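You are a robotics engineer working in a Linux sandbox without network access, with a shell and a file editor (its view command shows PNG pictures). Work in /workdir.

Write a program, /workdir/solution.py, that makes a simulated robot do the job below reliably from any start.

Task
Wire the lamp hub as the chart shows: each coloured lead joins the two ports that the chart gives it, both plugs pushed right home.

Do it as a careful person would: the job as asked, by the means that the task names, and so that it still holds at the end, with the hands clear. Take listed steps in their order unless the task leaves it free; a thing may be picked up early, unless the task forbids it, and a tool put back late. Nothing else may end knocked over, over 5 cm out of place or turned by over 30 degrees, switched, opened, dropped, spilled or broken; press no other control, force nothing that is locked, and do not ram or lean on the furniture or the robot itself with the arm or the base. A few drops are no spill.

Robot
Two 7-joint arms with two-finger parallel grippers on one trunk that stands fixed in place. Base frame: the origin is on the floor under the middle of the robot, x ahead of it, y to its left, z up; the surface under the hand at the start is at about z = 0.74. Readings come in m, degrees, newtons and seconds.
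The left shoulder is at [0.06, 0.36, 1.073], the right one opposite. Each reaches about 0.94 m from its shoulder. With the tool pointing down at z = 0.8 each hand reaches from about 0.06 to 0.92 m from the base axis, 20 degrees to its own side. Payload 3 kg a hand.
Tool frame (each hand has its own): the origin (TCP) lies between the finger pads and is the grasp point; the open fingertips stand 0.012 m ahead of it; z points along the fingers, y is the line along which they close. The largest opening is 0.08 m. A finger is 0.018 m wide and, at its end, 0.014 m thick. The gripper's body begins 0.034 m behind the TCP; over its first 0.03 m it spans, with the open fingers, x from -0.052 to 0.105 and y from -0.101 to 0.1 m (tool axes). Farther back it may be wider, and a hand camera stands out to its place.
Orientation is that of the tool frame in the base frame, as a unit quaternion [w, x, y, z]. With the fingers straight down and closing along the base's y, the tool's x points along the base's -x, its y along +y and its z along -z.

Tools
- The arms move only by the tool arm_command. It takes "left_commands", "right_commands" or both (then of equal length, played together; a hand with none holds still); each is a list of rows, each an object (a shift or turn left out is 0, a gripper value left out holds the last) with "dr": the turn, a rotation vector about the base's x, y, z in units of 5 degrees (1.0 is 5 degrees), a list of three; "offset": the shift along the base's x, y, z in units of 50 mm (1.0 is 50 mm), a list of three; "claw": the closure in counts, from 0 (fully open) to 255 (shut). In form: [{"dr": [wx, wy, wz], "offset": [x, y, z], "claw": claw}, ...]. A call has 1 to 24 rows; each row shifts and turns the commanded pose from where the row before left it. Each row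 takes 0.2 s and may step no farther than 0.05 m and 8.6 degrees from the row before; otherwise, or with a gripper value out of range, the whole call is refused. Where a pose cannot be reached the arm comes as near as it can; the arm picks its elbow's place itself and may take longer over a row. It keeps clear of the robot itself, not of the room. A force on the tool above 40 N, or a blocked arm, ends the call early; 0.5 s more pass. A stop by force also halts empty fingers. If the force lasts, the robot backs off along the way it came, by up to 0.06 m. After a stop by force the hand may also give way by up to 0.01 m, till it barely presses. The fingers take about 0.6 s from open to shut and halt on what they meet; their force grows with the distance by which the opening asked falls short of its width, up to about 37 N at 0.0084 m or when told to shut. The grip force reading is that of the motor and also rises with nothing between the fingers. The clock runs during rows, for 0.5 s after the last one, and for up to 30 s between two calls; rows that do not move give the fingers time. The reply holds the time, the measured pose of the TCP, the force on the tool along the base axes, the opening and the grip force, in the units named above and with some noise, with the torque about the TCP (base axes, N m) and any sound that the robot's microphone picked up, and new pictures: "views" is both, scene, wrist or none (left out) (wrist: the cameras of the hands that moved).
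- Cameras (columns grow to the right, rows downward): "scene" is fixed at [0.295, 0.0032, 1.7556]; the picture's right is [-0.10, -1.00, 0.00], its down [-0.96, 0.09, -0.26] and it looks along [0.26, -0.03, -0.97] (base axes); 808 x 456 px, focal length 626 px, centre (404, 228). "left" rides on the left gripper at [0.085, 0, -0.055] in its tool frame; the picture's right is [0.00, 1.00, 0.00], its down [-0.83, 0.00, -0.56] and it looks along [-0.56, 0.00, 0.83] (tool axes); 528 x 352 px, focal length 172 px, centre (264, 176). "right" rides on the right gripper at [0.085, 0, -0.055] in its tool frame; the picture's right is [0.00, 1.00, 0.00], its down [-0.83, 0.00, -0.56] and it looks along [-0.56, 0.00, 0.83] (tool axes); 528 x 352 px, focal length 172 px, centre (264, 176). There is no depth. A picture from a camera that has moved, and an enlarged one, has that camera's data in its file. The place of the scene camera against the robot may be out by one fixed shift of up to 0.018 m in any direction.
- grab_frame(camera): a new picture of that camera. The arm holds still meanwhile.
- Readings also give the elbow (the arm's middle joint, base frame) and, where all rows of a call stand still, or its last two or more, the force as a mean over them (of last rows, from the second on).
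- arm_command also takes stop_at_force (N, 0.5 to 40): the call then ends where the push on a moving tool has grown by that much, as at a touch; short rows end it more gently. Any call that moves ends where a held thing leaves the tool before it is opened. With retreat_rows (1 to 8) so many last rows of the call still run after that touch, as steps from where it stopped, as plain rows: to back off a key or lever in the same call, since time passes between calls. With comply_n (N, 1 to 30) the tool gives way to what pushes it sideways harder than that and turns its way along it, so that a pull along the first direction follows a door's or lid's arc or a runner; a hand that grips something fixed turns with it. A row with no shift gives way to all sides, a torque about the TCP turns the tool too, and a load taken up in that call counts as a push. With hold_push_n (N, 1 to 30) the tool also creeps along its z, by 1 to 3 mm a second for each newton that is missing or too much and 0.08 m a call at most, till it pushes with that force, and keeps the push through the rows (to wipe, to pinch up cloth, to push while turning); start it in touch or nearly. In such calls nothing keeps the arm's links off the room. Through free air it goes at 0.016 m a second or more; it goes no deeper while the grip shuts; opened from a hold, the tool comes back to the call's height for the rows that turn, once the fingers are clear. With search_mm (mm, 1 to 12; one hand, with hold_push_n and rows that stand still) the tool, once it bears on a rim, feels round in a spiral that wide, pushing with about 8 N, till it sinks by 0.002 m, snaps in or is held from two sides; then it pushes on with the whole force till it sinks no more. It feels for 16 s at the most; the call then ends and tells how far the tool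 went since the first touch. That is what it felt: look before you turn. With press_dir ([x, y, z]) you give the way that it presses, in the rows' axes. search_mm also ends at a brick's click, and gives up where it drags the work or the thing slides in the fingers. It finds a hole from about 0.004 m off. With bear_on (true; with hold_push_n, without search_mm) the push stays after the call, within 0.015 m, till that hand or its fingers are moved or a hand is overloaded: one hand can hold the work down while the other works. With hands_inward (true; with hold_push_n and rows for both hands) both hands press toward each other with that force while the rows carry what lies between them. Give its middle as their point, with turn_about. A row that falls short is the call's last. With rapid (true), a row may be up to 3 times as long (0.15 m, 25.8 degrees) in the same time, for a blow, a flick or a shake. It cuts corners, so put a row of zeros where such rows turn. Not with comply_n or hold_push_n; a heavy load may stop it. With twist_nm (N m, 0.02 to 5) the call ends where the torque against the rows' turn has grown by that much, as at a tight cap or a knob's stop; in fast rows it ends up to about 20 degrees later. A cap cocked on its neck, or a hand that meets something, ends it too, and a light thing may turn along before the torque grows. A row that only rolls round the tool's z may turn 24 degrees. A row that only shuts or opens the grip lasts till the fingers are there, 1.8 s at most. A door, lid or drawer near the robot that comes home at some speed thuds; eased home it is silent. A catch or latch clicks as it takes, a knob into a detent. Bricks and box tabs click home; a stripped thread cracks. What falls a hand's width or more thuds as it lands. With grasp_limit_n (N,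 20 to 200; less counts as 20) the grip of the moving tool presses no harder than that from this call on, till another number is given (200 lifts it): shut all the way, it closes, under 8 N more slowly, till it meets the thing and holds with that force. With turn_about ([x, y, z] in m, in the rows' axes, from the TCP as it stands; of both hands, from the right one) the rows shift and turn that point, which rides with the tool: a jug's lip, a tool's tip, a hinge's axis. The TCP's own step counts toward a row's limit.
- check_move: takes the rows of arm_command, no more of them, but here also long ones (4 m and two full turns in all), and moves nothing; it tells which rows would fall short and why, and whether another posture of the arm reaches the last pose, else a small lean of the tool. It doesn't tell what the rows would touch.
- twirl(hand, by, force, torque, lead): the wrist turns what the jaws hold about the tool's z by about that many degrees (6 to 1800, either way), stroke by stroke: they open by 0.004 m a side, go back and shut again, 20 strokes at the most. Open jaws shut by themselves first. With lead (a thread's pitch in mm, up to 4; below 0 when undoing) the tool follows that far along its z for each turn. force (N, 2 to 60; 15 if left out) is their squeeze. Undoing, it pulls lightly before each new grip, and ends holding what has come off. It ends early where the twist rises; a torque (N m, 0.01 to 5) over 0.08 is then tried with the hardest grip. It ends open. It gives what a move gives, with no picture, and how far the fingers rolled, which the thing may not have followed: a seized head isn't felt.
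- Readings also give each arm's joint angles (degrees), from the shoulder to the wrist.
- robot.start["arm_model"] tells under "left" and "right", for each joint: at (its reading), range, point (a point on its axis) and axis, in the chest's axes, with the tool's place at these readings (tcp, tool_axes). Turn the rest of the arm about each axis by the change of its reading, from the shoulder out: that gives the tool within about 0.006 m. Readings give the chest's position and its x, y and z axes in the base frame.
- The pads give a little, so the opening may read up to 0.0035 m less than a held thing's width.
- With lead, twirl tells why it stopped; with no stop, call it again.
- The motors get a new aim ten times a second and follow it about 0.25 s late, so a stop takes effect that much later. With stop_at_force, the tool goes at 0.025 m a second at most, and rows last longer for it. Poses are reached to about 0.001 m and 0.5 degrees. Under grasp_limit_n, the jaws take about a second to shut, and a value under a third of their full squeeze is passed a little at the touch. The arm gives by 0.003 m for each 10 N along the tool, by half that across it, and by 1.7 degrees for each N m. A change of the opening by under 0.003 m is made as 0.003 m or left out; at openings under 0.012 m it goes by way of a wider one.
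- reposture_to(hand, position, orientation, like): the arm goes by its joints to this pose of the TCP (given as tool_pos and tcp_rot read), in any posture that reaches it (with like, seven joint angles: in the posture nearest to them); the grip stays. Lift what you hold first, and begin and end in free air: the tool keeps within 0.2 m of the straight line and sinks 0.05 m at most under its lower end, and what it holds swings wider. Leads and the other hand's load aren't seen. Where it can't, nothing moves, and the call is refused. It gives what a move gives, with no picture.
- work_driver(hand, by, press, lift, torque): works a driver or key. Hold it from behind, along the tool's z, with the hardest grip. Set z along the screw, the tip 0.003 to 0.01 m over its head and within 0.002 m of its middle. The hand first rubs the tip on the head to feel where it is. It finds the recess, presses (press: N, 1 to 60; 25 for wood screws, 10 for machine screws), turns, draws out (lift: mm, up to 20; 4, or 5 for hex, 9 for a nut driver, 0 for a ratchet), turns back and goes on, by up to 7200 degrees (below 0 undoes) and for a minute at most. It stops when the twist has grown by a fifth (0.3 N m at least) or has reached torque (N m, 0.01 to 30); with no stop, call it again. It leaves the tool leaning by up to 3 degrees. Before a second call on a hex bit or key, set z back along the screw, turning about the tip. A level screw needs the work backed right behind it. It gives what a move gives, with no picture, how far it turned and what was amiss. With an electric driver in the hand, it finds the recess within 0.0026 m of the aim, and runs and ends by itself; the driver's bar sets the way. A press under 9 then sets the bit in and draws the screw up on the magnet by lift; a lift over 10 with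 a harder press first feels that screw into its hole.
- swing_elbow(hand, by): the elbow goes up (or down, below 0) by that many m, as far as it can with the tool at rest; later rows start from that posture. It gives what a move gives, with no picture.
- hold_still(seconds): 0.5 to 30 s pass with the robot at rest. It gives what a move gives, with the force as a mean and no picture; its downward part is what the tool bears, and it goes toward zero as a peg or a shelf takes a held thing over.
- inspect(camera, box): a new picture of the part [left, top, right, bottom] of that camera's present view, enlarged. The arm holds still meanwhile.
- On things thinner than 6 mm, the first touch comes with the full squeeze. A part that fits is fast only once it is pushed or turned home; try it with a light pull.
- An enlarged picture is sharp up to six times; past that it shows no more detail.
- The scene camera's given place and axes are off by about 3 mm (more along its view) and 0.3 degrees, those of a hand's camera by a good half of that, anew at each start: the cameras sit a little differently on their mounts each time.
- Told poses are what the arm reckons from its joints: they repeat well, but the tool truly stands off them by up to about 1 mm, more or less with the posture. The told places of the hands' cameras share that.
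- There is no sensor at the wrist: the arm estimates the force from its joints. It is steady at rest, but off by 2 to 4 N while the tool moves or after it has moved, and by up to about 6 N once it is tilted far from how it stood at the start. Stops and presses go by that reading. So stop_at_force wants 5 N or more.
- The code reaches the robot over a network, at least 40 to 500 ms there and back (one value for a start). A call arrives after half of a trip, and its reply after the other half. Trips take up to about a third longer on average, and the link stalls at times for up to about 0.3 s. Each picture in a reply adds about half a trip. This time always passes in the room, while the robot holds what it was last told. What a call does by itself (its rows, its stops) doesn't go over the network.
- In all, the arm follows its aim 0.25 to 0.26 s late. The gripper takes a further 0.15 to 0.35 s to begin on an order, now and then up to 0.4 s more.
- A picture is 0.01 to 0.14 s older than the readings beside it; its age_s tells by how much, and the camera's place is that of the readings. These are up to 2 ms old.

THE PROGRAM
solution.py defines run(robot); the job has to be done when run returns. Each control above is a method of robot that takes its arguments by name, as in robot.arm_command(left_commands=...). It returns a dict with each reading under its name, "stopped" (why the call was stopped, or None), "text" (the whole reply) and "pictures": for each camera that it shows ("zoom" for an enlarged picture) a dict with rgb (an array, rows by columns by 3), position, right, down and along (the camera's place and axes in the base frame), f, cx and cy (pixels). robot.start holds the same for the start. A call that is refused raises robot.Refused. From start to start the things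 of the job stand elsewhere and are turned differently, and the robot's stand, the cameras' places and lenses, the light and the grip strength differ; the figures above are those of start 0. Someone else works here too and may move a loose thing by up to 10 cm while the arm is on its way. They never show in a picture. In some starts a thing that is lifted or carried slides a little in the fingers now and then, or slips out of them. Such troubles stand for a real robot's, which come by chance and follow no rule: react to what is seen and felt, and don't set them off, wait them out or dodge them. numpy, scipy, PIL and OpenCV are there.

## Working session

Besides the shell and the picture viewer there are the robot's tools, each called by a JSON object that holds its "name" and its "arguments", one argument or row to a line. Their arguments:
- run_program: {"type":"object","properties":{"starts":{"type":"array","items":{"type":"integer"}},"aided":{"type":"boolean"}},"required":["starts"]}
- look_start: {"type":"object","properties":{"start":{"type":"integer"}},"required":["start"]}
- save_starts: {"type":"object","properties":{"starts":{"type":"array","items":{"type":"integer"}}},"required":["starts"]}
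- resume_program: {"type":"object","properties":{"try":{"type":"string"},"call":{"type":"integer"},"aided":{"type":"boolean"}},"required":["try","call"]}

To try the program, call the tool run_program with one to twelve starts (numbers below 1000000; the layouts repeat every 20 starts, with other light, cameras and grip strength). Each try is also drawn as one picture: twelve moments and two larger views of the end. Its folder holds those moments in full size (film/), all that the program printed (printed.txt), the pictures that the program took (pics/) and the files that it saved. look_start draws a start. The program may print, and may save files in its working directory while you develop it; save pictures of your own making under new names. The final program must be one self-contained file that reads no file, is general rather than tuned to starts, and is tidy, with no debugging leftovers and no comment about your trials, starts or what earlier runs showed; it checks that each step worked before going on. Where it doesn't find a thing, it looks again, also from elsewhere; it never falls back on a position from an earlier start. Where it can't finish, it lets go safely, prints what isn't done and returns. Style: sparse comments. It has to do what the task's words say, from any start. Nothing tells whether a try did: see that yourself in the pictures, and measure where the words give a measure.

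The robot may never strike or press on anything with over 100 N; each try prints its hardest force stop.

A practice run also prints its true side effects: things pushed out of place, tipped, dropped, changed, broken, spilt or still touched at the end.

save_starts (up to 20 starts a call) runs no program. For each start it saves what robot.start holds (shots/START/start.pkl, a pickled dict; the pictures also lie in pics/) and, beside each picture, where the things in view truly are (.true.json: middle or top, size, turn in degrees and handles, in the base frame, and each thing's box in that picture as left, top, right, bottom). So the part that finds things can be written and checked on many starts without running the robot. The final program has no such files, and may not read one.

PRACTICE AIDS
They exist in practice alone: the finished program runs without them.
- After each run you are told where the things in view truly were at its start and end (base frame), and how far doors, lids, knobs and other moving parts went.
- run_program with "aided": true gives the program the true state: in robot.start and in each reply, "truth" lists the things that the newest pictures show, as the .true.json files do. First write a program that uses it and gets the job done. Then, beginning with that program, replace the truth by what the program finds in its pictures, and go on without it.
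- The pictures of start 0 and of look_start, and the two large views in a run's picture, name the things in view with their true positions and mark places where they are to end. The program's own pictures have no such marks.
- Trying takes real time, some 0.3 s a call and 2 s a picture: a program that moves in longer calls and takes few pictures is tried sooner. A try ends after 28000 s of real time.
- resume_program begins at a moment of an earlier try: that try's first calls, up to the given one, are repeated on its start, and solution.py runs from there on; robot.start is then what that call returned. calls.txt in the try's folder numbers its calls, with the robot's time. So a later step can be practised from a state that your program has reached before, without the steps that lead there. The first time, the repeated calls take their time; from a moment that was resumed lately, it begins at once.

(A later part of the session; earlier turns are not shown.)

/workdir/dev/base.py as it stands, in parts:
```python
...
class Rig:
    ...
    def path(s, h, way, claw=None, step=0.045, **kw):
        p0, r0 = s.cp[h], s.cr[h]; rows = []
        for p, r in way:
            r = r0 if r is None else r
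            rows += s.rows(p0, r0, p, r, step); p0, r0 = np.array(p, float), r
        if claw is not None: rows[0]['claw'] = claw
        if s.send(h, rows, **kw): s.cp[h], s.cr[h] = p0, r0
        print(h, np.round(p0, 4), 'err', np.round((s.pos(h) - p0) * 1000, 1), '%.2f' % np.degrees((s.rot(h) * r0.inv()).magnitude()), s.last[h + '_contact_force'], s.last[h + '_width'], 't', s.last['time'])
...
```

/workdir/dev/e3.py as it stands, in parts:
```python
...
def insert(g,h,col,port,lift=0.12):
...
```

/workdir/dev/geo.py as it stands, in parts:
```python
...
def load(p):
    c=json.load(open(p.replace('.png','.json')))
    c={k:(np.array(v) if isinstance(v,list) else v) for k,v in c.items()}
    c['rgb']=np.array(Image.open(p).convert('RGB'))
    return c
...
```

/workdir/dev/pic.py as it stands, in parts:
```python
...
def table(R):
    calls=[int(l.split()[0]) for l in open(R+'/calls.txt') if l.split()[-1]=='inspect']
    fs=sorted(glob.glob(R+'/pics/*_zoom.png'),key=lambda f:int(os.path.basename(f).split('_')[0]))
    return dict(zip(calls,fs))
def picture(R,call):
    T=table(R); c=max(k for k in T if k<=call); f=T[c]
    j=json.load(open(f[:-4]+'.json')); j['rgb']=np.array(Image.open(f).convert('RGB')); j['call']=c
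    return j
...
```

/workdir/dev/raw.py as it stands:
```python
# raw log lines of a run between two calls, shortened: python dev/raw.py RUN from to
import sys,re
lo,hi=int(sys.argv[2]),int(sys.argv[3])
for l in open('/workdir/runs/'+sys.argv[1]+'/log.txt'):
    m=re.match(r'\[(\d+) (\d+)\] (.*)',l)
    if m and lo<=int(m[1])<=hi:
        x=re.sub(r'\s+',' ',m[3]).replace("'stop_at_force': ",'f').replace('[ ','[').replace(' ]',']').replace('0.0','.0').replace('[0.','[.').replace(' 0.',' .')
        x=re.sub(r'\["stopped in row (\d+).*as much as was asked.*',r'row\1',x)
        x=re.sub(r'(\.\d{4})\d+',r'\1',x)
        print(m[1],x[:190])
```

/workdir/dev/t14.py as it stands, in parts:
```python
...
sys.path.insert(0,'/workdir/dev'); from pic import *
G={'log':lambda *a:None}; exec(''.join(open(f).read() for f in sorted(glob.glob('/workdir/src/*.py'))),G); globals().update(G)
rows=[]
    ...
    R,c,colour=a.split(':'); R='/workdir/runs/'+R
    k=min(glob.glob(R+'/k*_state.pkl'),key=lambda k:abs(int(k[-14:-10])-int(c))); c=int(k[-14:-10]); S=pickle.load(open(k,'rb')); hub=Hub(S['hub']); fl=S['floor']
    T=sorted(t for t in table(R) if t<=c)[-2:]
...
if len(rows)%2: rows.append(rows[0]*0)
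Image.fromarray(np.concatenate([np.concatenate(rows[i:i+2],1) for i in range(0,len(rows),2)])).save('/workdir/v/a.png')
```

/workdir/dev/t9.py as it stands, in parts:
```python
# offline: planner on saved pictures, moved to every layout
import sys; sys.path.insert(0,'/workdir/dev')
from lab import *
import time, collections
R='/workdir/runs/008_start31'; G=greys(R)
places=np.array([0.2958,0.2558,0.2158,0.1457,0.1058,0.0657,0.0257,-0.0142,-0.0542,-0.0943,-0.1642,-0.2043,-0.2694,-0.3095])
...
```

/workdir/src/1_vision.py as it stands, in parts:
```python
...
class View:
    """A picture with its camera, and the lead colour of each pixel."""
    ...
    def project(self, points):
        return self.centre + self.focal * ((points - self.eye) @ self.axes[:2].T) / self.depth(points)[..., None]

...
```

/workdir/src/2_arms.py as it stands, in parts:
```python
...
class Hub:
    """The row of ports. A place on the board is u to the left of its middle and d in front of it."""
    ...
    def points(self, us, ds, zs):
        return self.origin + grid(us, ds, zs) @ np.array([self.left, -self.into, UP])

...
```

{"name": "run_program", "arguments": {
  "starts": [120,121,122,123,124,125,126,127,128,129,131,132]
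}}

```text
start 120: the program ran to its end; ended at 2205 s after 1353 calls; force stops 0; side effects: none; picture: runs/012_start120/film.png
truly, at the start (base frame, m): yellow lead middle [0.444, -0.178, 0.752]; yellow jack plug middle [0.57, -0.152, 0.755], turned -89.0 degrees; yellow jack plug middle [0.571, -0.2, 0.755], turned -89.0 degrees; blue lead middle [0.438, 0.262, 0.752]; blue jack plug middle [0.563, 0.288, 0.755], turned -89.0 degrees; blue jack plug middle [0.564, 0.24, 0.755], turned -89.0 degrees; purple lead middle [0.448, -0.398, 0.752]; purple jack plug middle [0.574, -0.372, 0.755], turned -89.0 degrees; purple jack plug middle [0.574, -0.42, 0.755], turned -89.0 degrees; green lead middle [0.441, 0.042, 0.752]; green jack plug middle [0.567, 0.068, 0.755], turned -89.0 degrees; green jack plug middle [0.568, 0.02, 0.755], turned -89.0 degrees; orange lead middle [0.439, 0.152, 0.752]; orange jack plug middle [0.565, 0.178, 0.755], turned -89.0 degrees; orange jack plug middle [0.566, 0.13, 0.755], turned -89.0 degrees; white lead middle [0.446, -0.288, 0.752]
truly, at the end (base frame, m): yellow lead middle [0.509, 0.13, 0.776]; yellow jack plug middle [0.619, 0.194, 0.786], turned 91.0 degrees; yellow jack plug middle [0.621, 0.084, 0.786], turned -90.0 degrees; blue lead middle [0.55, -0.09, 0.78]; blue jack plug middle [0.622, 0.044, 0.786], turned -89.0 degrees; blue jack plug middle [0.625, -0.226, 0.786], turned 90.0 degrees; purple lead middle [0.497, -0.098, 0.769]; purple jack plug middle [0.454, -0.106, 0.755], turned 116.0 degrees; purple jack plug middle [0.623, 0.005, 0.786], turned 90.0 degrees; green lead middle [0.534, -0.147, 0.771]; green jack plug middle [0.626, -0.265, 0.786], turned -90.0 degrees;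 green jack plug middle [0.622, -0.036, 0.786], turned -88.0 degrees; orange lead middle [0.513, 0.043, 0.774]; orange jack plug middle [0.624, -0.076, 0.786], turned -89.0 degrees; orange jack plug middle [0.621, 0.154, 0.786], turned 91.0 degrees; white lead middle [0.518, -0.242, 0.767]

start 121: the program ran to its end; ended at 1485 s after 802 calls; force stops 3, the hardest at 40 N; side effects: none; picture: runs/012_start121/film.png
truly, at the start (base frame, m): yellow lead middle [0.49, -0.093, 0.752]; yellow jack plug middle [0.616, -0.07, 0.755], turned -90.0 degrees; yellow jack plug middle [0.616, -0.118, 0.755], turned -90.0 degrees; blue lead middle [0.493, 0.347, 0.752]; blue jack plug middle [0.619, 0.37, 0.755], turned -90.0 degrees; blue jack plug middle [0.619, 0.322, 0.755], turned -90.0 degrees; purple lead middle [0.488, -0.313, 0.752]; purple jack plug middle [0.615, -0.29, 0.755], turned -90.0 degrees; purple jack plug middle [0.615, -0.338, 0.755], turned -90.0 degrees; green lead middle [0.492, 0.127, 0.752]; green jack plug middle [0.618, 0.15, 0.755], turned -90.0 degrees; green jack plug middle [0.617, 0.102, 0.755], turned -90.0 degrees; orange lead middle [0.492, 0.237, 0.752]; orange jack plug middle [0.618, 0.26, 0.755], turned -90.0 degrees; orange jack plug middle [0.618, 0.212, 0.755], turned -90.0 degrees; white lead middle [0.489, -0.203, 0.752]
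truly, at the end (base frame, m): yellow lead middle [0.561, 0.222, 0.773]; yellow jack plug middle [0.675, 0.276, 0.786], turned 90.0 degrees; yellow jack plug middle [0.674, 0.166, 0.786], turned -91.0 degrees; blue lead middle [0.605, -0.009, 0.785]; blue jack plug middle [0.673, 0.126, 0.786], turned -90.0 degrees; blue jack plug middle [0.672, -0.143, 0.786], turned 89.0 degrees; purple lead middle [0.59, 0.204, 0.789]; purple jack plug middle [0.674, 0.087, 0.786], turned 89.0 degrees; purple jack plug middle [0.675, 0.316, 0.786], turned 89.0 degrees; green lead middle [0.573, -0.064, 0.779]; green jack plug middle [0.672, -0.183, 0.786], turned -91.0 degrees; green jack plug middle [0.673, 0.046, 0.786], turned -90.0 degrees; orange lead middle [0.592, 0.147, 0.778]; orange jack plug middle [0.673, 0.007, 0.786], turned -91.0 degrees; orange jack plug middle [0.674, 0.236, 0.786], turned 89.0 degrees; white lead middle [0.563, -0.162, 0.767]
All leads are wired as the chart shows.

start 122: the program ran to its end; ended at 1372 s after 808 calls; force stops 0; side effects: none; picture: runs/012_start122/film.png
truly, at the start (base frame, m): yellow lead middle [0.393, -0.038, 0.752]; yellow jack plug middle [0.519, -0.013, 0.755], turned -90.0 degrees; yellow jack plug middle [0.519, -0.061, 0.755], turned -90.0 degrees; blue lead middle [0.39, 0.402, 0.752]; blue jack plug middle [0.517, 0.427, 0.755], turned -90.0 degrees; blue jack plug middle [0.517, 0.379, 0.755], turned -90.0 degrees; purple lead middle [0.394, -0.258, 0.752]; purple jack plug middle [0.52, -0.233, 0.755], turned -90.0 degrees; purple jack plug middle [0.52, -0.281, 0.755], turned -90.0 degrees; green lead middle [0.392, 0.182, 0.752]; green jack plug middle [0.518, 0.207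, 0.755], turned -90.0 degrees; green jack plug middle [0.518, 0.159, 0.755], turned -90.0 degrees; orange lead middle [0.391, 0.292, 0.752]; orange jack plug middle [0.517, 0.317, 0.755], turned -90.0 degrees; orange jack plug middle [0.517, 0.269, 0.755], turned -90.0 degrees; white lead middle [0.394, -0.148, 0.752]
truly, at the end (base frame, m): yellow lead middle [0.457, 0.278, 0.774]; yellow jack plug middle [0.57, 0.333, 0.786], turned 91.0 degrees; yellow jack plug middle [0.572, 0.223, 0.786], turned -90.0 degrees; blue lead middle [0.502, 0.046, 0.783]; blue jack plug middle [0.571, 0.183, 0.786], turned -89.0 degrees; blue jack plug middle [0.573, -0.086, 0.786], turned 90.0 degrees; purple lead middle [0.477, 0.25, 0.79]; purple jack plug middle [0.571, 0.143, 0.786], turned 90.0 degrees; purple jack plug middle [0.571, 0.373, 0.786], turned 90.0 degrees; green lead middle [0.474, -0.008, 0.778]; green jack plug middle [0.573, -0.126, 0.786], turned -90.0 degrees; green jack plug middle [0.572, 0.103, 0.786], turned -89.0 degrees; orange lead middle [0.472, 0.191, 0.78]; orange jack plug middle [0.571, 0.064, 0.786], turned -90.0 degrees; orange jack plug middle [0.57, 0.293, 0.786], turned 90.0 degrees; white lead middle [0.465, -0.105, 0.766]
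All leads are wired as the chart shows.

start 123: the program ran to its end; ended at 1891 s after 1143 calls; force stops 1, the hardest at 46 N; side effects: hub rail tipped; hub rail was pushed out of place; picture: runs/012_start123/film.png
truly, at the start (base frame, m): yellow lead middle [0.391, -0.192, 0.752]; yellow jack plug middle [0.517, -0.167, 0.755], turned -89.0 degrees; yellow jack plug middle [0.517, -0.215, 0.755], turned -90.0 degrees; blue lead middle [0.387, 0.248, 0.752]; blue jack plug middle [0.513, 0.273, 0.755], turned -89.0 degrees; blue jack plug middle [0.514, 0.225, 0.755], turned -90.0 degrees; purple lead middle [0.393, -0.412, 0.752]; purple jack plug middle [0.519, -0.387, 0.755], turned -89.0 degrees; purple jack plug middle [0.519, -0.435, 0.755], turned -90.0 degrees; green lead middle [0.389, 0.028, 0.752]; green jack plug middle [0.515, 0.053, 0.755], turned -89.0 degrees; green jack plug middle [0.516, 0.005, 0.755], turned -90.0 degrees; orange lead middle [0.388, 0.138, 0.752]; orange jack plug middle [0.514, 0.163, 0.755], turned -89.0 degrees; orange jack plug middle [0.515, 0.115, 0.755], turned -90.0 degrees; white lead middle [0.392, -0.302, 0.752]
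truly, at the end (base frame, m): yellow lead middle [0.487, 0.199, 0.931]; yellow jack plug middle [0.481, 0.237, 0.824], turned 52.0 degrees; yellow jack plug middle [0.508, 0.131, 0.824], turned -57.0 degrees; blue lead middle [0.545, -0.021, 0.835]; blue jack plug middle [0.454, 0.13, 0.769], turned -39.0 degrees; blue jack plug middle [0.586, -0.169, 0.824], turned 141.0 degrees; purple lead middle [0.478, 0.131, 0.857]; purple jack plug middle [0.467, 0.032, 0.759], turned -125.0 degrees; purple jack plug middle [0.529, 0.054, 0.827], turned -170.0 degrees; green lead middle [0.577, -0.097, 0.91]; green jack plug middle [0.596, -0.208, 0.825], turned -83.0 degrees; green jack plug middle [0.538, 0.014, 0.825], turned -108.0 degrees; orange lead middle [0.517, 0.101, 0.908]; orange jack plug middle [0.549, -0.024, 0.824], turned -83.0 degrees; orange jack plug middle [0.491, 0.199, 0.825], turned 127.0 degrees; white lead middle [0.589, -0.188, 0.934]
Not wired: purple

start 124: the program ran to its end; ended at 1239 s after 788 calls; force stops 1, the hardest at 40 N; side effects: none; picture: runs/012_start124/film.png
truly, at the start (base frame, m): yellow lead middle [0.444, -0.035, 0.752]; yellow jack plug middle [0.57, -0.011, 0.755], turned -90.0 degrees; yellow jack plug middle [0.57, -0.059, 0.755], turned -90.0 degrees; blue lead middle [0.442, 0.405, 0.752]; blue jack plug middle [0.568, 0.429, 0.755], turned -90.0 degrees; blue jack plug middle [0.568, 0.381, 0.755], turned -90.0 degrees; purple lead middle [0.445, -0.255, 0.752]; purple jack plug middle [0.571, -0.231, 0.755], turned -90.0 degrees; purple jack plug middle [0.571, -0.279, 0.755], turned -90.0 degrees; green lead middle [0.443, 0.185, 0.752]; green jack plug middle [0.569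, 0.209, 0.755], turned -90.0 degrees; green jack plug middle [0.569, 0.161, 0.755], turned -90.0 degrees; orange lead middle [0.442, 0.295, 0.752]; orange jack plug middle [0.568, 0.319, 0.755], turned -90.0 degrees; orange jack plug middle [0.569, 0.271, 0.755], turned -90.0 degrees; white lead middle [0.445, -0.145, 0.752]
truly, at the end (base frame, m): yellow lead middle [0.51, 0.269, 0.774]; yellow jack plug middle [0.621, 0.336, 0.786], turned 91.0 degrees; yellow jack plug middle [0.622, 0.226, 0.786], turned -90.0 degrees; blue lead middle [0.553, 0.049, 0.784]; blue jack plug middle [0.622, 0.186, 0.786], turned -89.0 degrees; blue jack plug middle [0.624, -0.084, 0.786], turned 90.0 degrees; purple lead middle [0.531, 0.256, 0.789]; purple jack plug middle [0.621, 0.376, 0.786], turned -90.0 degrees; green lead middle [0.525, -0.005, 0.779]; green jack plug middle [0.624, -0.124, 0.786], turned -90.0 degrees; green jack plug middle [0.623, 0.106, 0.786], turned -89.0 degrees; orange lead middle [0.535, 0.203, 0.782]; orange jack plug middle [0.623, 0.067, 0.786], turned -91.0 degrees; orange jack plug middle [0.621, 0.296, 0.786], turned 90.0 degrees; white lead middle [0.515, -0.103, 0.766]; white jack plug middle [0.622, 0.026, 0.786], turned -89.0 degrees
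All leads are wired as the chart shows.

start 125: the program ran to its end; ended at 1489 s after 800 calls; force stops 1, the hardest at 40 N; side effects: none; picture: runs/012_start125/film.png
truly, at the start (base frame, m): yellow lead middle [0.39, -0.147, 0.752]; yellow jack plug middle [0.516, -0.124, 0.755], turned -90.0 degrees; yellow jack plug middle [0.516, -0.172, 0.755], turned -91.0 degrees; blue lead middle [0.394, 0.293, 0.752]; blue jack plug middle [0.52, 0.316, 0.755], turned -91.0 degrees; blue jack plug middle [0.52, 0.268, 0.755], turned -91.0 degrees; purple lead middle [0.388, -0.367, 0.752]; purple jack plug middle [0.514, -0.344, 0.755], turned -90.0 degrees; purple jack plug middle [0.514, -0.392, 0.755], turned -91.0 degrees; green lead middle [0.392, 0.073, 0.752]; green jack plug middle [0.518, 0.096, 0.755], turned -91.0 degrees; green jack plug middle [0.518, 0.048, 0.755], turned -91.0 degrees; orange lead middle [0.393, 0.183, 0.752]; orange jack plug middle [0.519, 0.206, 0.755], turned -90.0 degrees; orange jack plug middle [0.519, 0.158, 0.755], turned -91.0 degrees; white lead middle [0.389, -0.257, 0.752]
truly, at the end (base frame, m): yellow lead middle [0.461, 0.16, 0.777]; yellow jack plug middle [0.573, 0.222, 0.786], turned 90.0 degrees; yellow jack plug middle [0.572, 0.112, 0.786], turned -91.0 degrees; blue lead middle [0.493, -0.06, 0.779]; blue jack plug middle [0.572, 0.072, 0.786], turned -90.0 degrees; blue jack plug middle [0.569, -0.198, 0.786], turned 89.0 degrees; purple lead middle [0.467, 0.138, 0.78]; purple jack plug middle [0.573, 0.262, 0.786], turned 89.0 degrees; purple jack plug middle [0.572, 0.032, 0.786], turned 89.0 degrees; green lead middle [0.472, -0.118, 0.778]; green jack plug middle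 [0.568, -0.238, 0.786], turned -91.0 degrees; green jack plug middle [0.571, -0.008, 0.786], turned -90.0 degrees; orange lead middle [0.472, 0.081, 0.776]; orange jack plug middle [0.57, -0.048, 0.786], turned -91.0 degrees; orange jack plug middle [0.572, 0.182, 0.786], turned 89.0 degrees; white lead middle [0.46, -0.214, 0.766]
All leads are wired as the chart shows.

start 126: the program ran to its end; ended at 1524 s after 931 calls; force stops 1, the hardest at 41 N; side effects: none; picture: runs/012_start126/film.png
truly, at the start (base frame, m): yellow lead middle [0.494, -0.03, 0.752]; yellow jack plug middle [0.619, -0.004, 0.755], turned -89.0 degrees; yellow jack plug middle [0.62, -0.052, 0.755], turned -89.0 degrees; blue lead middle [0.488, 0.41, 0.752]; blue jack plug middle [0.613, 0.436, 0.755], turned -89.0 degrees; blue jack plug middle [0.614, 0.388, 0.755], turned -89.0 degrees; purple lead middle [0.497, -0.25, 0.752]; purple jack plug middle [0.622, -0.224, 0.755], turned -89.0 degrees; purple jack plug middle [0.623, -0.272, 0.755], turned -89.0 degrees; green lead middle [0.491, 0.19, 0.752]; green jack plug middle [0.616, 0.216, 0.755], turned -89.0 degrees; green jack plug middle [0.617, 0.168, 0.755], turned -89.0 degrees; orange lead middle [0.489, 0.3, 0.752]; orange jack plug middle [0.615, 0.326, 0.755], turned -89.0 degrees; orange jack plug middle [0.616, 0.278, 0.755], turned -89.0 degrees; white lead middle [0.495, -0.14, 0.752]
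truly, at the end (base frame, m): yellow lead middle [0.507, 0.245, 0.775]; yellow jack plug middle [0.612, 0.316, 0.786], turned 96.0 degrees; yellow jack plug middle [0.624, 0.207, 0.786], turned -84.0 degrees; blue lead middle [0.568, 0.023, 0.785]; blue jack plug middle [0.627, 0.166, 0.786], turned -83.0 degrees; blue jack plug middle [0.656, -0.101, 0.786], turned 96.0 degrees; purple lead middle [0.51, 0.216, 0.786]; purple jack plug middle [0.631, 0.127, 0.786], turned 96.0 degrees; purple jack plug middle [0.607, 0.356, 0.786], turned 96.0 degrees; green lead middle [0.542, -0.042, 0.771]; green jack plug middle [0.636, 0.087, 0.786], turned -84.0 degrees; green jack plug middle [0.66, -0.141, 0.786], turned -84.0 degrees; orange lead middle [0.523, 0.162, 0.778]; orange jack plug middle [0.64, 0.048, 0.786], turned -85.0 degrees; orange jack plug middle [0.616, 0.276, 0.786], turned 96.0 degrees; white lead middle [0.552, -0.113, 0.767]
All leads are wired as the chart shows.

start 127: the program ran to its end; ended at 1605 s after 799 calls; force stops 0; side effects: none; picture: runs/012_start127/film.png
truly, at the start (base frame, m): yellow lead middle [0.498, -0.126, 0.752]; yellow jack plug middle [0.624, -0.102, 0.755], turned -90.0 degrees; yellow jack plug middle [0.625, -0.149, 0.755], turned -90.0 degrees; blue lead middle [0.496, 0.314, 0.752]; blue jack plug middle [0.622, 0.339, 0.755], turned -90.0 degrees; blue jack plug middle [0.623, 0.291, 0.755], turned -90.0 degrees; purple lead middle [0.499, -0.346, 0.752]; purple jack plug middle [0.625, -0.321, 0.755], turned -90.0 degrees; purple jack plug middle [0.626, -0.369, 0.755], turned -90.0 degrees; green lead middle [0.498, 0.094, 0.752]; green jack plug middle [0.623, 0.119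, 0.755], turned -90.0 degrees; green jack plug middle [0.624, 0.071, 0.755], turned -90.0 degrees; orange lead middle [0.497, 0.204, 0.752]; orange jack plug middle [0.623, 0.228, 0.755], turned -90.0 degrees; orange jack plug middle [0.623, 0.181, 0.755], turned -90.0 degrees; white lead middle [0.499, -0.236, 0.752]
truly, at the end (base frame, m): yellow lead middle [0.566, 0.182, 0.777]; yellow jack plug middle [0.677, 0.245, 0.786], turned 90.0 degrees; yellow jack plug middle [0.678, 0.135, 0.786], turned -90.0 degrees; blue lead middle [0.609, -0.042, 0.784]; blue jack plug middle [0.678, 0.094, 0.786], turned -89.0 degrees; blue jack plug middle [0.68, -0.175, 0.786], turned 90.0 degrees; purple lead middle [0.58, 0.157, 0.78]; purple jack plug middle [0.679, 0.055, 0.786], turned -90.0 degrees; purple jack plug middle [0.678, 0.285, 0.786], turned -89.0 degrees; green lead middle [0.58, -0.096, 0.778]; green jack plug middle [0.68, -0.215, 0.786], turned -90.0 degrees; green jack plug middle [0.679, 0.015, 0.786], turned -89.0 degrees; orange lead middle [0.582, 0.109, 0.781]; orange jack plug middle [0.679, -0.025, 0.786], turned -91.0 degrees; orange jack plug middle [0.678, 0.205, 0.786], turned 90.0 degrees; white lead middle [0.571, -0.195, 0.767]
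All leads are wired as the chart shows.

start 128: the program ran to its end; ended at 1429 s after 804 calls; force stops 0; side effects: none; picture: runs/012_start128/film.png
truly, at the start (base frame, m): yellow lead middle [0.487, -0.097, 0.752]; yellow jack plug middle [0.614, -0.073, 0.755], turned -90.0 degrees; yellow jack plug middle [0.613, -0.121, 0.755], turned -90.0 degrees; blue lead middle [0.488, 0.343, 0.752]; blue jack plug middle [0.614, 0.367, 0.755], turned -90.0 degrees; blue jack plug middle [0.614, 0.319, 0.755], turned -90.0 degrees; purple lead middle [0.487, -0.317, 0.752]; purple jack plug middle [0.613, -0.293, 0.755], turned -90.0 degrees; purple jack plug middle [0.613, -0.341, 0.755], turned -90.0 degrees; green lead middle [0.488, 0.123, 0.752]; green jack plug middle [0.614, 0.147, 0.755], turned -90.0 degrees; green jack plug middle [0.614, 0.099, 0.755], turned -90.0 degrees; orange lead middle [0.488, 0.233, 0.752]; orange jack plug middle [0.614, 0.257, 0.755], turned -90.0 degrees; orange jack plug middle [0.614, 0.209, 0.755], turned -90.0 degrees; white lead middle [0.487, -0.207, 0.752]
truly, at the end (base frame, m): yellow lead middle [0.556, 0.215, 0.773]; yellow jack plug middle [0.669, 0.273, 0.786], turned 90.0 degrees; yellow jack plug middle [0.669, 0.163, 0.786], turned -91.0 degrees; blue lead middle [0.599, -0.013, 0.785]; blue jack plug middle [0.668, 0.123, 0.786], turned -89.0 degrees; blue jack plug middle [0.668, -0.147, 0.786], turned 89.0 degrees; purple lead middle [0.584, 0.199, 0.791]; purple jack plug middle [0.668, 0.083, 0.786], turned 89.0 degrees; green lead middle [0.569, -0.067, 0.779]; green jack plug middle [0.667, -0.187, 0.786], turned -91.0 degrees; green jack plug middle [0.669, 0.043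, 0.786], turned -89.0 degrees; orange lead middle [0.585, 0.142, 0.778]; orange jack plug middle [0.669, 0.003, 0.786], turned -91.0 degrees; orange jack plug middle [0.669, 0.233, 0.786], turned 90.0 degrees; white lead middle [0.559, -0.165, 0.767]; white jack plug middle [0.668, -0.037, 0.786], turned -90.0 degrees
All leads are wired as the chart shows.

start 129: the program ran to its end; ended at 1433 s after 783 calls; force stops 1, the hardest at 40 N; side effects: none; picture: runs/012_start129/film.png
truly, at the start (base frame, m): yellow lead middle [0.39, 0.004, 0.752]; yellow jack plug middle [0.516, 0.028, 0.755], turned -90.0 degrees; yellow jack plug middle [0.517, -0.02, 0.755], turned -90.0 degrees; blue lead middle [0.388, 0.444, 0.752]; blue jack plug middle [0.514, 0.468, 0.755], turned -90.0 degrees; blue jack plug middle [0.515, 0.42, 0.755], turned -90.0 degrees; purple lead middle [0.391, -0.216, 0.752]; purple jack plug middle [0.517, -0.192, 0.755], turned -90.0 degrees; purple jack plug middle [0.517, -0.24, 0.755], turned -90.0 degrees; green lead middle [0.39, 0.224, 0.752]; green jack plug middle [0.515, 0.248, 0.755], turned -90.0 degrees; green jack plug middle [0.516, 0.2, 0.755], turned -90.0 degrees; orange lead middle [0.389, 0.334, 0.752]; orange jack plug middle [0.515, 0.358, 0.755], turned -90.0 degrees; orange jack plug middle [0.515, 0.31, 0.755], turned -90.0 degrees; white lead middle [0.391, -0.106, 0.752]
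truly, at the end (base frame, m): yellow lead middle [0.455, 0.315, 0.774]; yellow jack plug middle [0.567, 0.375, 0.786], turned 91.0 degrees; yellow jack plug middle [0.568, 0.265, 0.786], turned -90.0 degrees; blue lead middle [0.499, 0.09, 0.784]; blue jack plug middle [0.569, 0.225, 0.786], turned -89.0 degrees; blue jack plug middle [0.571, -0.045, 0.786], turned 90.0 degrees; purple lead middle [0.474, 0.291, 0.789]; purple jack plug middle [0.568, 0.185, 0.786], turned 90.0 degrees; purple jack plug middle [0.567, 0.415, 0.786], turned 91.0 degrees; green lead middle [0.47, 0.034, 0.778]; green jack plug middle [0.57, -0.085, 0.786], turned -90.0 degrees; green jack plug middle [0.569, 0.145, 0.786], turned -89.0 degrees; orange lead middle [0.469, 0.233, 0.78]; orange jack plug middle [0.57, 0.105, 0.786], turned -90.0 degrees; orange jack plug middle [0.568, 0.335, 0.786], turned 91.0 degrees; white lead middle [0.462, -0.064, 0.767]
All leads are wired as the chart shows.

start 131: the program ran to its end; ended at 1607 s after 924 calls; force stops 1, the hardest at 40 N; side effects: none; picture: runs/012_start131/film.png
truly, at the start (base frame, m): yellow lead middle [0.54, -0.062, 0.752]; yellow jack plug middle [0.666, -0.038, 0.755], turned -90.0 degrees; yellow jack plug middle [0.666, -0.086, 0.755], turned -90.0 degrees; blue lead middle [0.539, 0.378, 0.752]; blue jack plug middle [0.665, 0.402, 0.755], turned -90.0 degrees; blue jack plug middle [0.665, 0.354, 0.755], turned -90.0 degrees; purple lead middle [0.541, -0.282, 0.752]; purple jack plug middle [0.667, -0.258, 0.755], turned -90.0 degrees; purple jack plug middle [0.667, -0.306, 0.755], turned -90.0 degrees; green lead middle [0.54, 0.158, 0.752]; green jack plug middle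 [0.665, 0.182, 0.755], turned -90.0 degrees; green jack plug middle [0.666, 0.134, 0.755], turned -90.0 degrees; orange lead middle [0.539, 0.268, 0.752]; orange jack plug middle [0.665, 0.292, 0.755], turned -90.0 degrees; orange jack plug middle [0.665, 0.244, 0.755], turned -90.0 degrees; white lead middle [0.541, -0.172, 0.752]
truly, at the end (base frame, m): yellow lead middle [0.629, 0.211, 0.777]; yellow jack plug middle [0.72, 0.309, 0.786], turned 91.0 degrees; yellow jack plug middle [0.719, 0.199, 0.786], turned -90.0 degrees; blue lead middle [0.638, 0.03, 0.787]; blue jack plug middle [0.72, 0.159, 0.786], turned -89.0 degrees; blue jack plug middle [0.721, -0.111, 0.786], turned 90.0 degrees; purple lead middle [0.645, 0.245, 0.776]; purple jack plug middle [0.721, 0.119, 0.786], turned 90.0 degrees; purple jack plug middle [0.719, 0.349, 0.786], turned 91.0 degrees; green lead middle [0.624, -0.034, 0.779]; green jack plug middle [0.721, -0.151, 0.786], turned -90.0 degrees; green jack plug middle [0.721, 0.078, 0.786], turned -89.0 degrees; orange lead middle [0.643, 0.149, 0.774]; orange jack plug middle [0.72, 0.039, 0.786], turned -90.0 degrees; orange jack plug middle [0.719, 0.268, 0.786], turned 90.0 degrees; white lead middle [0.613, -0.13, 0.766]
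All leads are wired as the chart shows.

start 132: the program ran to its end; ended at 1462 s after 845 calls; force stops 2, the hardest at 40 N; side effects: none; picture: runs/012_start132/film.png
truly, at the start (base frame, m): yellow lead middle [0.544, -0.147, 0.752]; yellow jack plug middle [0.67, -0.12, 0.755], turned -89.0 degrees; yellow jack plug middle [0.671, -0.168, 0.755], turned -89.0 degrees; blue lead middle [0.534, 0.293, 0.752]; blue jack plug middle [0.66, 0.32, 0.755], turned -89.0 degrees; blue jack plug middle [0.661, 0.272, 0.755], turned -89.0 degrees; purple lead middle [0.549, -0.367, 0.752]; purple jack plug middle [0.674, -0.34, 0.755], turned -89.0 degrees; purple jack plug middle [0.675, -0.388, 0.755], turned -89.0 degrees; green lead middle [0.539, 0.073, 0.752]; green jack plug middle [0.665, 0.1, 0.755], turned -89.0 degrees; green jack plug middle [0.666, 0.052, 0.755], turned -89.0 degrees; orange lead middle [0.537, 0.183, 0.752]; orange jack plug middle [0.662, 0.21, 0.755], turned -89.0 degrees; orange jack plug middle [0.663, 0.162, 0.755], turned -89.0 degrees; white lead middle [0.547, -0.257, 0.752]
truly, at the end (base frame, m): yellow lead middle [0.612, 0.148, 0.764]; yellow jack plug middle [0.718, 0.117, 0.786], turned -89.0 degrees; yellow jack plug middle [0.716, 0.227, 0.786], turned -88.0 degrees; blue lead middle [0.651, -0.062, 0.784]; blue jack plug middle [0.719, 0.077, 0.786], turned -88.0 degrees; blue jack plug middle [0.724, -0.193, 0.786], turned 91.0 degrees; purple lead middle [0.651, 0.166, 0.781]; purple jack plug middle [0.715, 0.267, 0.786], turned -90.0 degrees; purple jack plug middle [0.719, 0.038, 0.786], turned 90.0 degrees; green lead middle [0.624, -0.116, 0.778]; green jack plug middle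 [0.725, -0.233, 0.786], turned -90.0 degrees; green jack plug middle [0.72, -0.003, 0.786], turned -88.0 degrees; orange lead middle [0.618, 0.082, 0.779]; orange jack plug middle [0.721, -0.043, 0.786], turned -89.0 degrees; orange jack plug middle [0.716, 0.187, 0.786], turned 91.0 degrees; white lead middle [0.617, -0.214, 0.766]
All leads are wired as the chart shows.
```

```bash
cd /workdir
python dev/sum.py '012_start120' 500; python dev/sum.py '012_start123' 500 1000;  python dev/sum.py '012_start126' 450
```

```text
===== 012_start120
501 blue (350,69,-1) L P4 10N g4:-0.2
543 blue (290,67,16) R P10 miss search 0N g10:0.3
581 purple (-358,67,0) R (-122,218)
606 purple (-305,267,-139) L P5 **no loose purple plug was seen from close by@613
617 purple (-183,222,-100) L P5 barrel/21 got-barrel
644 purple (-292,72,-36) R (-42,210) firm/190
668 purple (13,135,60) L P5 {-0 -0 0 0 5 1.00} 14N g5:0.6
712 purple (-18,162,16) L P0 firm/8 **the purple lead is caught@731
735 purple (-37,190,-133) L P0 firm/30 **the purple lead is caught@753
757 purple (-84,182,152) L P0 **no loose purple plug was seen from close by@764
768 purple (-23,171,27) L P0 firm/7 **the purple lead is caught@787
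791 purple (-25,169,24) L P0 firm/36 **the purple lead is caught@810
815 purple (-56,196,120) L P0 firm/60 **the purple lead is caught@833
837 purple (-57,200,122) L P0 firm/72 **the purple lead is caught@857
861 purple (-56,199,121) L P0 firm/75 **the purple lead is caught@880
885 purple (-45,193,-128) L P0 barrel/150 **the purple plug has moved@895 g0:7.0(s0.07) g0:7.5(s0.16) g1:0.3 g2:-0.2 g3:1.6 g4:0.1 g5:1.5 g6:1.3 g7:0.2 g8:-0.5 g9:-0.4 g10:1.0 g11:0.9 g12:1.3 g13:1.2
934 1568s home [1, 2, 3, 4, 5, 6, 7, 8, 9, 10, 11, 12, 13] proud []
938 purple (-28,174,32) L P0 firm/134 **the purple lead is caught@956
960 purple (-26,174,16) L P0 firm/159 **the purple lead is caught@979
983 purple (-38,198,108) L P0 firm/199 **the purple lead is caught@1001
1005 purple (-28,173,-12) L P0 firm/252 **the purple lead is caught@1023
1027 purple (-43,197,114) L P0 firm/274 **the purple lead is caught@1045
1050 purple (-42,197,116) L P0 firm/275 **the purple lead is caught@1068
1073 purple (-34,174,8) L P0 firm/166 **the purple lead is caught@1091
1095 purple (-35,177,9) L P0 firm/125 **the purple lead is caught@1114
1118 purple (-32,176,12) L P0 firm/212 **the purple lead is caught@1137
1142 purple (-71,124,-6) L P0 barrel/329 got-barrel **the purple lead is caught@1160
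1166 purple (-53,199,131) L P0 firm/167 **the purple lead is caught@1184
1189 purple (-56,196,140) L P0 firm/203 **the purple lead is caught@1207
1212 purple (-36,182,28) R (20,192) firm/224 **the purple lead is caught@1231
1236 purple (-40,185,30) R (284,124) firm/244 **the purple lead is caught@1255 g0:7.5(s0.12) g0:6.5(s0.19) g1:1.0 g2:0.1 g3:1.7 g4:1.3 g5:4.1 g6:2.8 g7:1.3 g8:-0.0 g9:0.8 g10:2.1 g11:1.5 g12:2.2 g13:2.6
1291 2127s home [1, 2, 3, 4, 6, 7, 8, 9, 10, 11, 12, 13] proud [5] g5:3.6 34N-NOSNAP g5:-0.4 32N-NOSNAP g5:-1.1
1352 purple (-42,182,24) L P0
1353 2204s TIME UP  hub at [-0.4    -7.0005 -0.05  ] score 0.96
===== 012_start123
504 blue (349,69,0) L P4 miss search 16N g4:-1.1
550 blue (290,67,15) R P10 miss search 11N g10:-1.0
592 purple (-359,65,1) R (-125,220) **a purple plug was not found@617
621 purple (-300,72,-8) R (7,144) cord/36 got-cord
641 purple (-313,130,-10) R (-1,188)
665 purple (-106,202,-35) L P5 11N g5:0.2
707 purple (162,179,-186) L P0 **no loose purple plug was seen from close by@714
718 purple (37,97,-60) L P0 cord/123 got-cord
738 purple (43,89,-60) L P0 cord/168 **the fingers met something beside the purple plug@750
757 purple (36,78,-56) L P0 cord/199 **the fingers met something beside the purple plug@769
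775 purple (33,74,-62) R (291,122) cord/152 **the fingers met something beside the purple plug@787
794 purple (129,223,168) L P0 **no loose purple plug was seen from close by@801
805 purple (34,71,-55) L P0 cord/80 **the fingers met something beside the purple plug@817
824 purple (117,136,146) L P0 **no loose purple plug was seen from close by@831
835 purple (33,65,-52) L P0 cord/97 got-cord g0:7.0(s0.09) g0:6.0(s0.23) g1:-0.6 g2:-0.0 g3:-1.1 g4:-0.7 g5:0.4 g6:0.4 g7:0.6 g8:0.1 g9:0.1 g10:0.2 g11:0.7 g12:1.1 g13:1.1
888 1535s home [1, 2, 3, 4, 5, 6, 7, 8, 9, 10, 11, 12, 13] proud []
893 purple (33,64,-55) L P0 cord/111 got-cord
914 purple (31,64,-60) L P0 cord/153 got-cord **the fingers did not shut on the purple plug alone@929
934 purple (48,40,-36) L P0 firm/148 **the left hand was stopped: stopped in row 2 (left hand): the f@945
951 purple (114,141,148) L P0 **no loose purple plug was seen from close by@958
962 purple (79,79,-11) L P0 barrel/37 **the fingers met something beside the purple plug@975
977 1679s NOTE hooked [  9.6  -4.2 -21.9]
978 1680s NOTE hooked [  4.5   5.1 -24.5]
979 1680s NOTE hooked [  6.1  -6.  -31.6] !46N@980 <pop@981> **the hub was not found again@984 **the hub was not found again@988 **the hub was not found again@992 **the hub was not found again@996 **the hub was not found again@1000  hub at [-82.2341  27.2548  13.6   ] score 0.18
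===== 012_start126 13N g7:-0.2
469 orange (178,65,-12) L P2 firm/24 {1 1 1 0 0 1.00} 22N g2:-1.1
518 blue (350,65,0) L P4 17N g4:0.6
562 blue (290,65,13) L (-9,158)
587 blue (-12,153,-60) R P10 {-5 -0 -1 1 -17 1.00} miss search 32N-NOSNAP g10:5.7(s0.27) g10:4.6(s0.39) **the blue plug did not stay in its port@640
645 blue (-155,22,-42) R P10 cord/35 got-cord
666 blue (-164,107,-81) R P10 cord/59 got-cord
682 1109s NOTE hooked [11.  -0.2 -5.5] !41N@684 !41N@684 **the right hand was stopped: stopped in row 4 (right hand): the@684
693 blue (-95,97,-27) R P10 firm/3 23N g10:0.6
743 purple (-281,58,1) R (-249,192) cord/36 got-cord
763 purple (-329,66,3) R (-41,214)
787 purple (-270,128,-22) L P5 firm/16 {2 0 -0 0 8 0.83} miss search 16N g5:0.2
832 purple (-12,236,123) L P0 barrel/21 got-barrel
858 purple (-10,192,37) L P0 20N g0:-0.7 g0:0.2 g1:0.3 g2:-0.3 g3:-0.3 g4:0.6 g5:0.8 g6:0.4 g7:-0.2 g8:-0.8 g9:-0.1 g10:-0.4 g11:-0.1 g12:1.0 g13:1.4
930 1520s home all proud []
931 1524s END set()  hub at [-23.9931  27.3418   5.3   ] score 0.82
```

```bash
cd /workdir; cat > dev/top.py <<'E'
# top-down mosaics of the overviews: RUN:call ...  (nearest state at or after call)
import sys,pickle,glob,re,numpy as np,cv2,time
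sys.path.insert(0,'/workdir/dev'); from pic import *
G={'log':lambda *a:None}; exec(''.join(open(f).read() for f in sorted(glob.glob('/workdir/src/*.py'))),G); globals().update(G)
rows=[]
for a in sys.argv[2:]:
    if ':' in a: R,a=a.split(':'); R=glob.glob('/workdir/runs/'+R)[0]
    k=min(glob.glob(R+'/k*_state.pkl'),key=lambda k:abs(int(k[-14:-10])-int(a))); c=int(k[-14:-10]); S=pickle.load(open(k,'rb')); hub=Hub(S['hub']); fl=S['floor']
    T=sorted(t for t in table(R) if t<=c)[-2:]
    vs=[View(picture(R,cc)) for cc in T]
    us,ds=np.arange(0.41,-0.41,-0.0016),np.arange(-0.03,0.37,0.0016)
    P=hub.points(us,ds,[fl+0.004]).reshape(len(us),len(ds),3).transpose(1,0,2)
    ims=[cv2.remap(v.rgb,*np.moveaxis(v.project(P).astype(np.float32),-1,0),cv2.INTER_LINEAR) for v in vs]
    im=np.where((us>0)[None,:,None],ims[0],ims[1]).astype(np.uint8).copy()
    cv2.putText(im,'%s:%d'%(R[-3:],c),(3,245),0,0.45,(255,255,0))
    rows.append(im)
n=int(sys.argv[1])
while len(rows)%n: rows.append(rows[0]*0)
Image.fromarray(np.concatenate([np.concatenate(rows[i:i+n],1) for i in range(0,len(rows),n)])).save('/workdir/v/a.png')
E
python dev/top.py 3 012_start120:581 606 644 668 712 768 012_start123:592 641 665 707 738 914
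```

```text
(no output)
```

View /workdir/v/a.png

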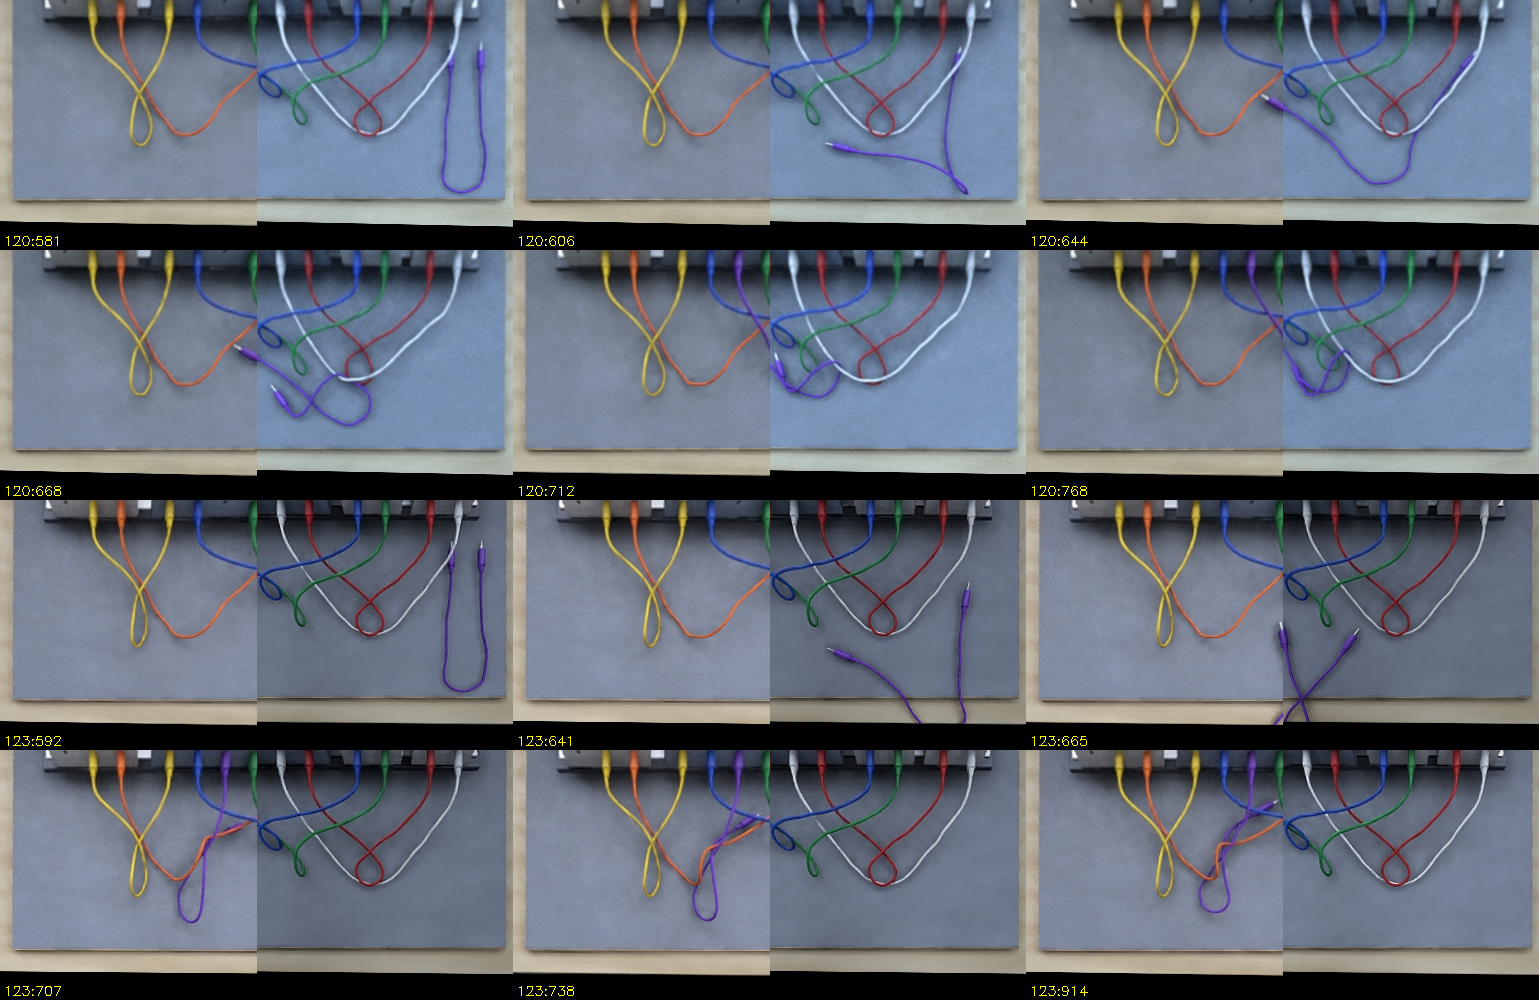

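```bash
cd /workdir; for s in 121 122 124 125 127 128 129 131 132; do python dev/sum.py "012_start$s" | awk '/blue|purple|=====|\*\*|!|nohold/' | sed 's/ g0:.* g1:.*//' | cut -c1-130; done; python dev/raw.py 012_start120 606 617 | grep -a "loose\|study"
```

```text
===== 012_start121
49 yellow (-133,65,0) L P3 !40N@69 10N g3:-1.3
412 orange (252,134,-4) L P7 !40N@432 11N g7:0.6
498 blue (348,68,0) L P4 17N g4:0.1
543 blue (289,67,12) L (20,188)
568 blue (13,184,-34) R P10 {0 0 -0 -0 3 1.00} 17N g10:-0.5
610 purple (-310,78,-4) R (-280,202) cord/31 got-cord
630 purple (-326,132,-9) R (-280,200)
654 purple (-357,75,-2) R (-42,212)
678 purple (-255,184,-31) L P5 firm/4 15N g5:-0.8
723 purple (-19,173,-95) L P0 !40N@743 20N
===== 012_start122
507 blue (347,66,1) L P4 15N g4:0.7
550 blue (288,66,14) L (20,190)
575 blue (9,183,-41) R P10 {0 0 0 0 3 1.00} miss search 27N g10:-1.2
624 purple (-356,66,-1) R (-124,220) **a purple plug was not found@649
654 purple (-233,223,-100) L P5 **no loose purple plug was seen from close by@661
665 purple (-301,76,-12) L P5 cord/35 got-cord
685 purple (-312,134,-8) L P5 12N g5:-0.0
727 purple (-92,243,159) L P0 firm/6 miss search 21N
===== 012_start124
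427 orange (255,126,-8) L P7 !40N@447 11N g7:-0.2
510 blue (350,65,0) L P4 11N g4:0.1
551 blue (290,65,12) L (-6,186)
575 blue (-10,181,-41) R P10 {-0 0 -0 -0 4 1.00} 16N g10:-0.7
620 purple (-360,64,0) R (-124,218) <thud@640> **a purple plug was not found@645
650 purple (-294,71,-12) L P5 cord/36 got-cord
671 purple (-306,130,-2) L P5 18N g5:-1.1
715 purple (-59,168,-46) L P0 miss search 16N
===== 012_start125
181 white (-203,62,0) L P8 !40N@201 17N g8:-1.5
507 blue (350,67,0) L P4 19N g4:-0.6
557 blue (290,66,13) R P10 11N g10:-0.4
600 purple (-361,66,-1) R (-123,218) **a purple plug was not found@625
630 purple (-153,221,-106) L P5 barrel/21 got-barrel
656 purple (-117,245,-130) L P5 20N g5:-1.1
703 purple (-288,96,-55) R (-1,188) cord/150 got-cord
724 purple (-265,170,-88) L P0 {-0 -0 -2 -0 -0 1.00} 16N
===== 012_start127
499 blue (350,65,0) L P4 17N g4:-0.7
547 blue (289,65,14) L (-5,184)
571 blue (-12,180,-49) R P10 {-1 -0 -0 0 2 1.00} 15N g10:-1.0
616 purple (-310,74,-4) R (-249,220) cord/31 got-cord
636 purple (-323,130,-8) R (-249,220)
660 purple (-357,71,-1) R (-11,192)
684 purple (-236,208,-72) L P5 8N g5:-0.9
726 purple (119,96,72) L P0 {1 -0 -0 0 4 1.00} 14N
===== 012_start128
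501 blue (350,67,0) L P4 17N g4:0.3
544 blue (290,68,13) L (21,190)
568 blue (4,186,-35) R P10 {0 0 0 0 2 1.00} 14N g10:-0.5
615 purple (-312,75,-4) R (-279,200) cord/31 got-cord
635 purple (-328,127,-12) R (-279,202)
659 purple (-359,71,-4) R (-41,214)
683 purple (-254,185,-35) L P5 18N g5:0.3
730 purple (-25,177,-95) L P0 11N
===== 012_start129
266 red (20,63,0) R P12 !40N@286 16N g12:-0.2
504 blue (352,64,0) L P4 {-0 0 -1 -0 4 0.92} miss search 13N g4:-1.5
550 blue (292,64,15) L (-7,184)
575 blue (-19,177,-50) R P10 12N g10:-1.6
618 purple (-359,66,0) L (-125,218)
643 purple (-301,85,-12) L P5 cord/34 got-cord
664 purple (-319,138,-6) L P5 17N g5:-0.2
708 purple (-77,256,163) L P0 firm/6 10N
===== 012_start131
190 white (-202,57,0) R P8 !40N@210 19N g8:-0.7
452 orange (196,124,-176) L P7 firm/17 **the orange lead is caught@473
623 blue (349,67,1) L P4 18N g4:-0.2
671 blue (291,67,24) L (-9,172)
696 blue (-11,165,-53) R P10 {0 0 -0 -0 4 0.94} 18N g10:-1.2
738 purple (-314,69,-4) R (-279,200) cord/30 got-cord
758 purple (-329,125,-11) R (-279,200)
782 purple (-360,68,-2) R (-41,204)
806 purple (-256,179,-36) L P5 firm/7 9N g5:-0.6
848 purple (-30,178,-103) L P0 miss search 19N
===== 012_start132
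482 orange (181,72,7) L P2 firm/49 !40N@502 16N g2:-0.5
527 blue (350,65,0) L P4 !40N@547 13N g4:-1.2
572 blue (290,65,16) L (21,186)
598 blue (8,175,-41) R P10 {0 0 0 0 7 1.00} 12N g10:0.6
641 purple (-358,66,2) R (-125,220) **a purple plug was not found@666 **a purple plug was not found@671
675 purple (-299,88,-8) R (1,192) cord/36 got-cord
695 purple (-317,138,-8) R (-9,182)
719 purple (-106,200,-39) L P5 20N g5:-0.7
768 purple (23,127,-104) L P0 {-0 -0 -0 0 2 1.00} 17N
606 loose purple [((0.97), -117, 206, 76), ((0.87), -305, 267, -139), ((0.85), -118, 207, 77)]
613 study purple rough [.373 -0.3705 .7554 -139. .] fit None
613 SETBACK no loose purple plug was seen from close by
617 loose purple [((0.98), -183, 222, -100), ((0.95), -115, 206, 77), ((0.71), -128, 211, -100), ((0.67), -298, 75, -10), ((0.57), -108, 207, 84)]
```

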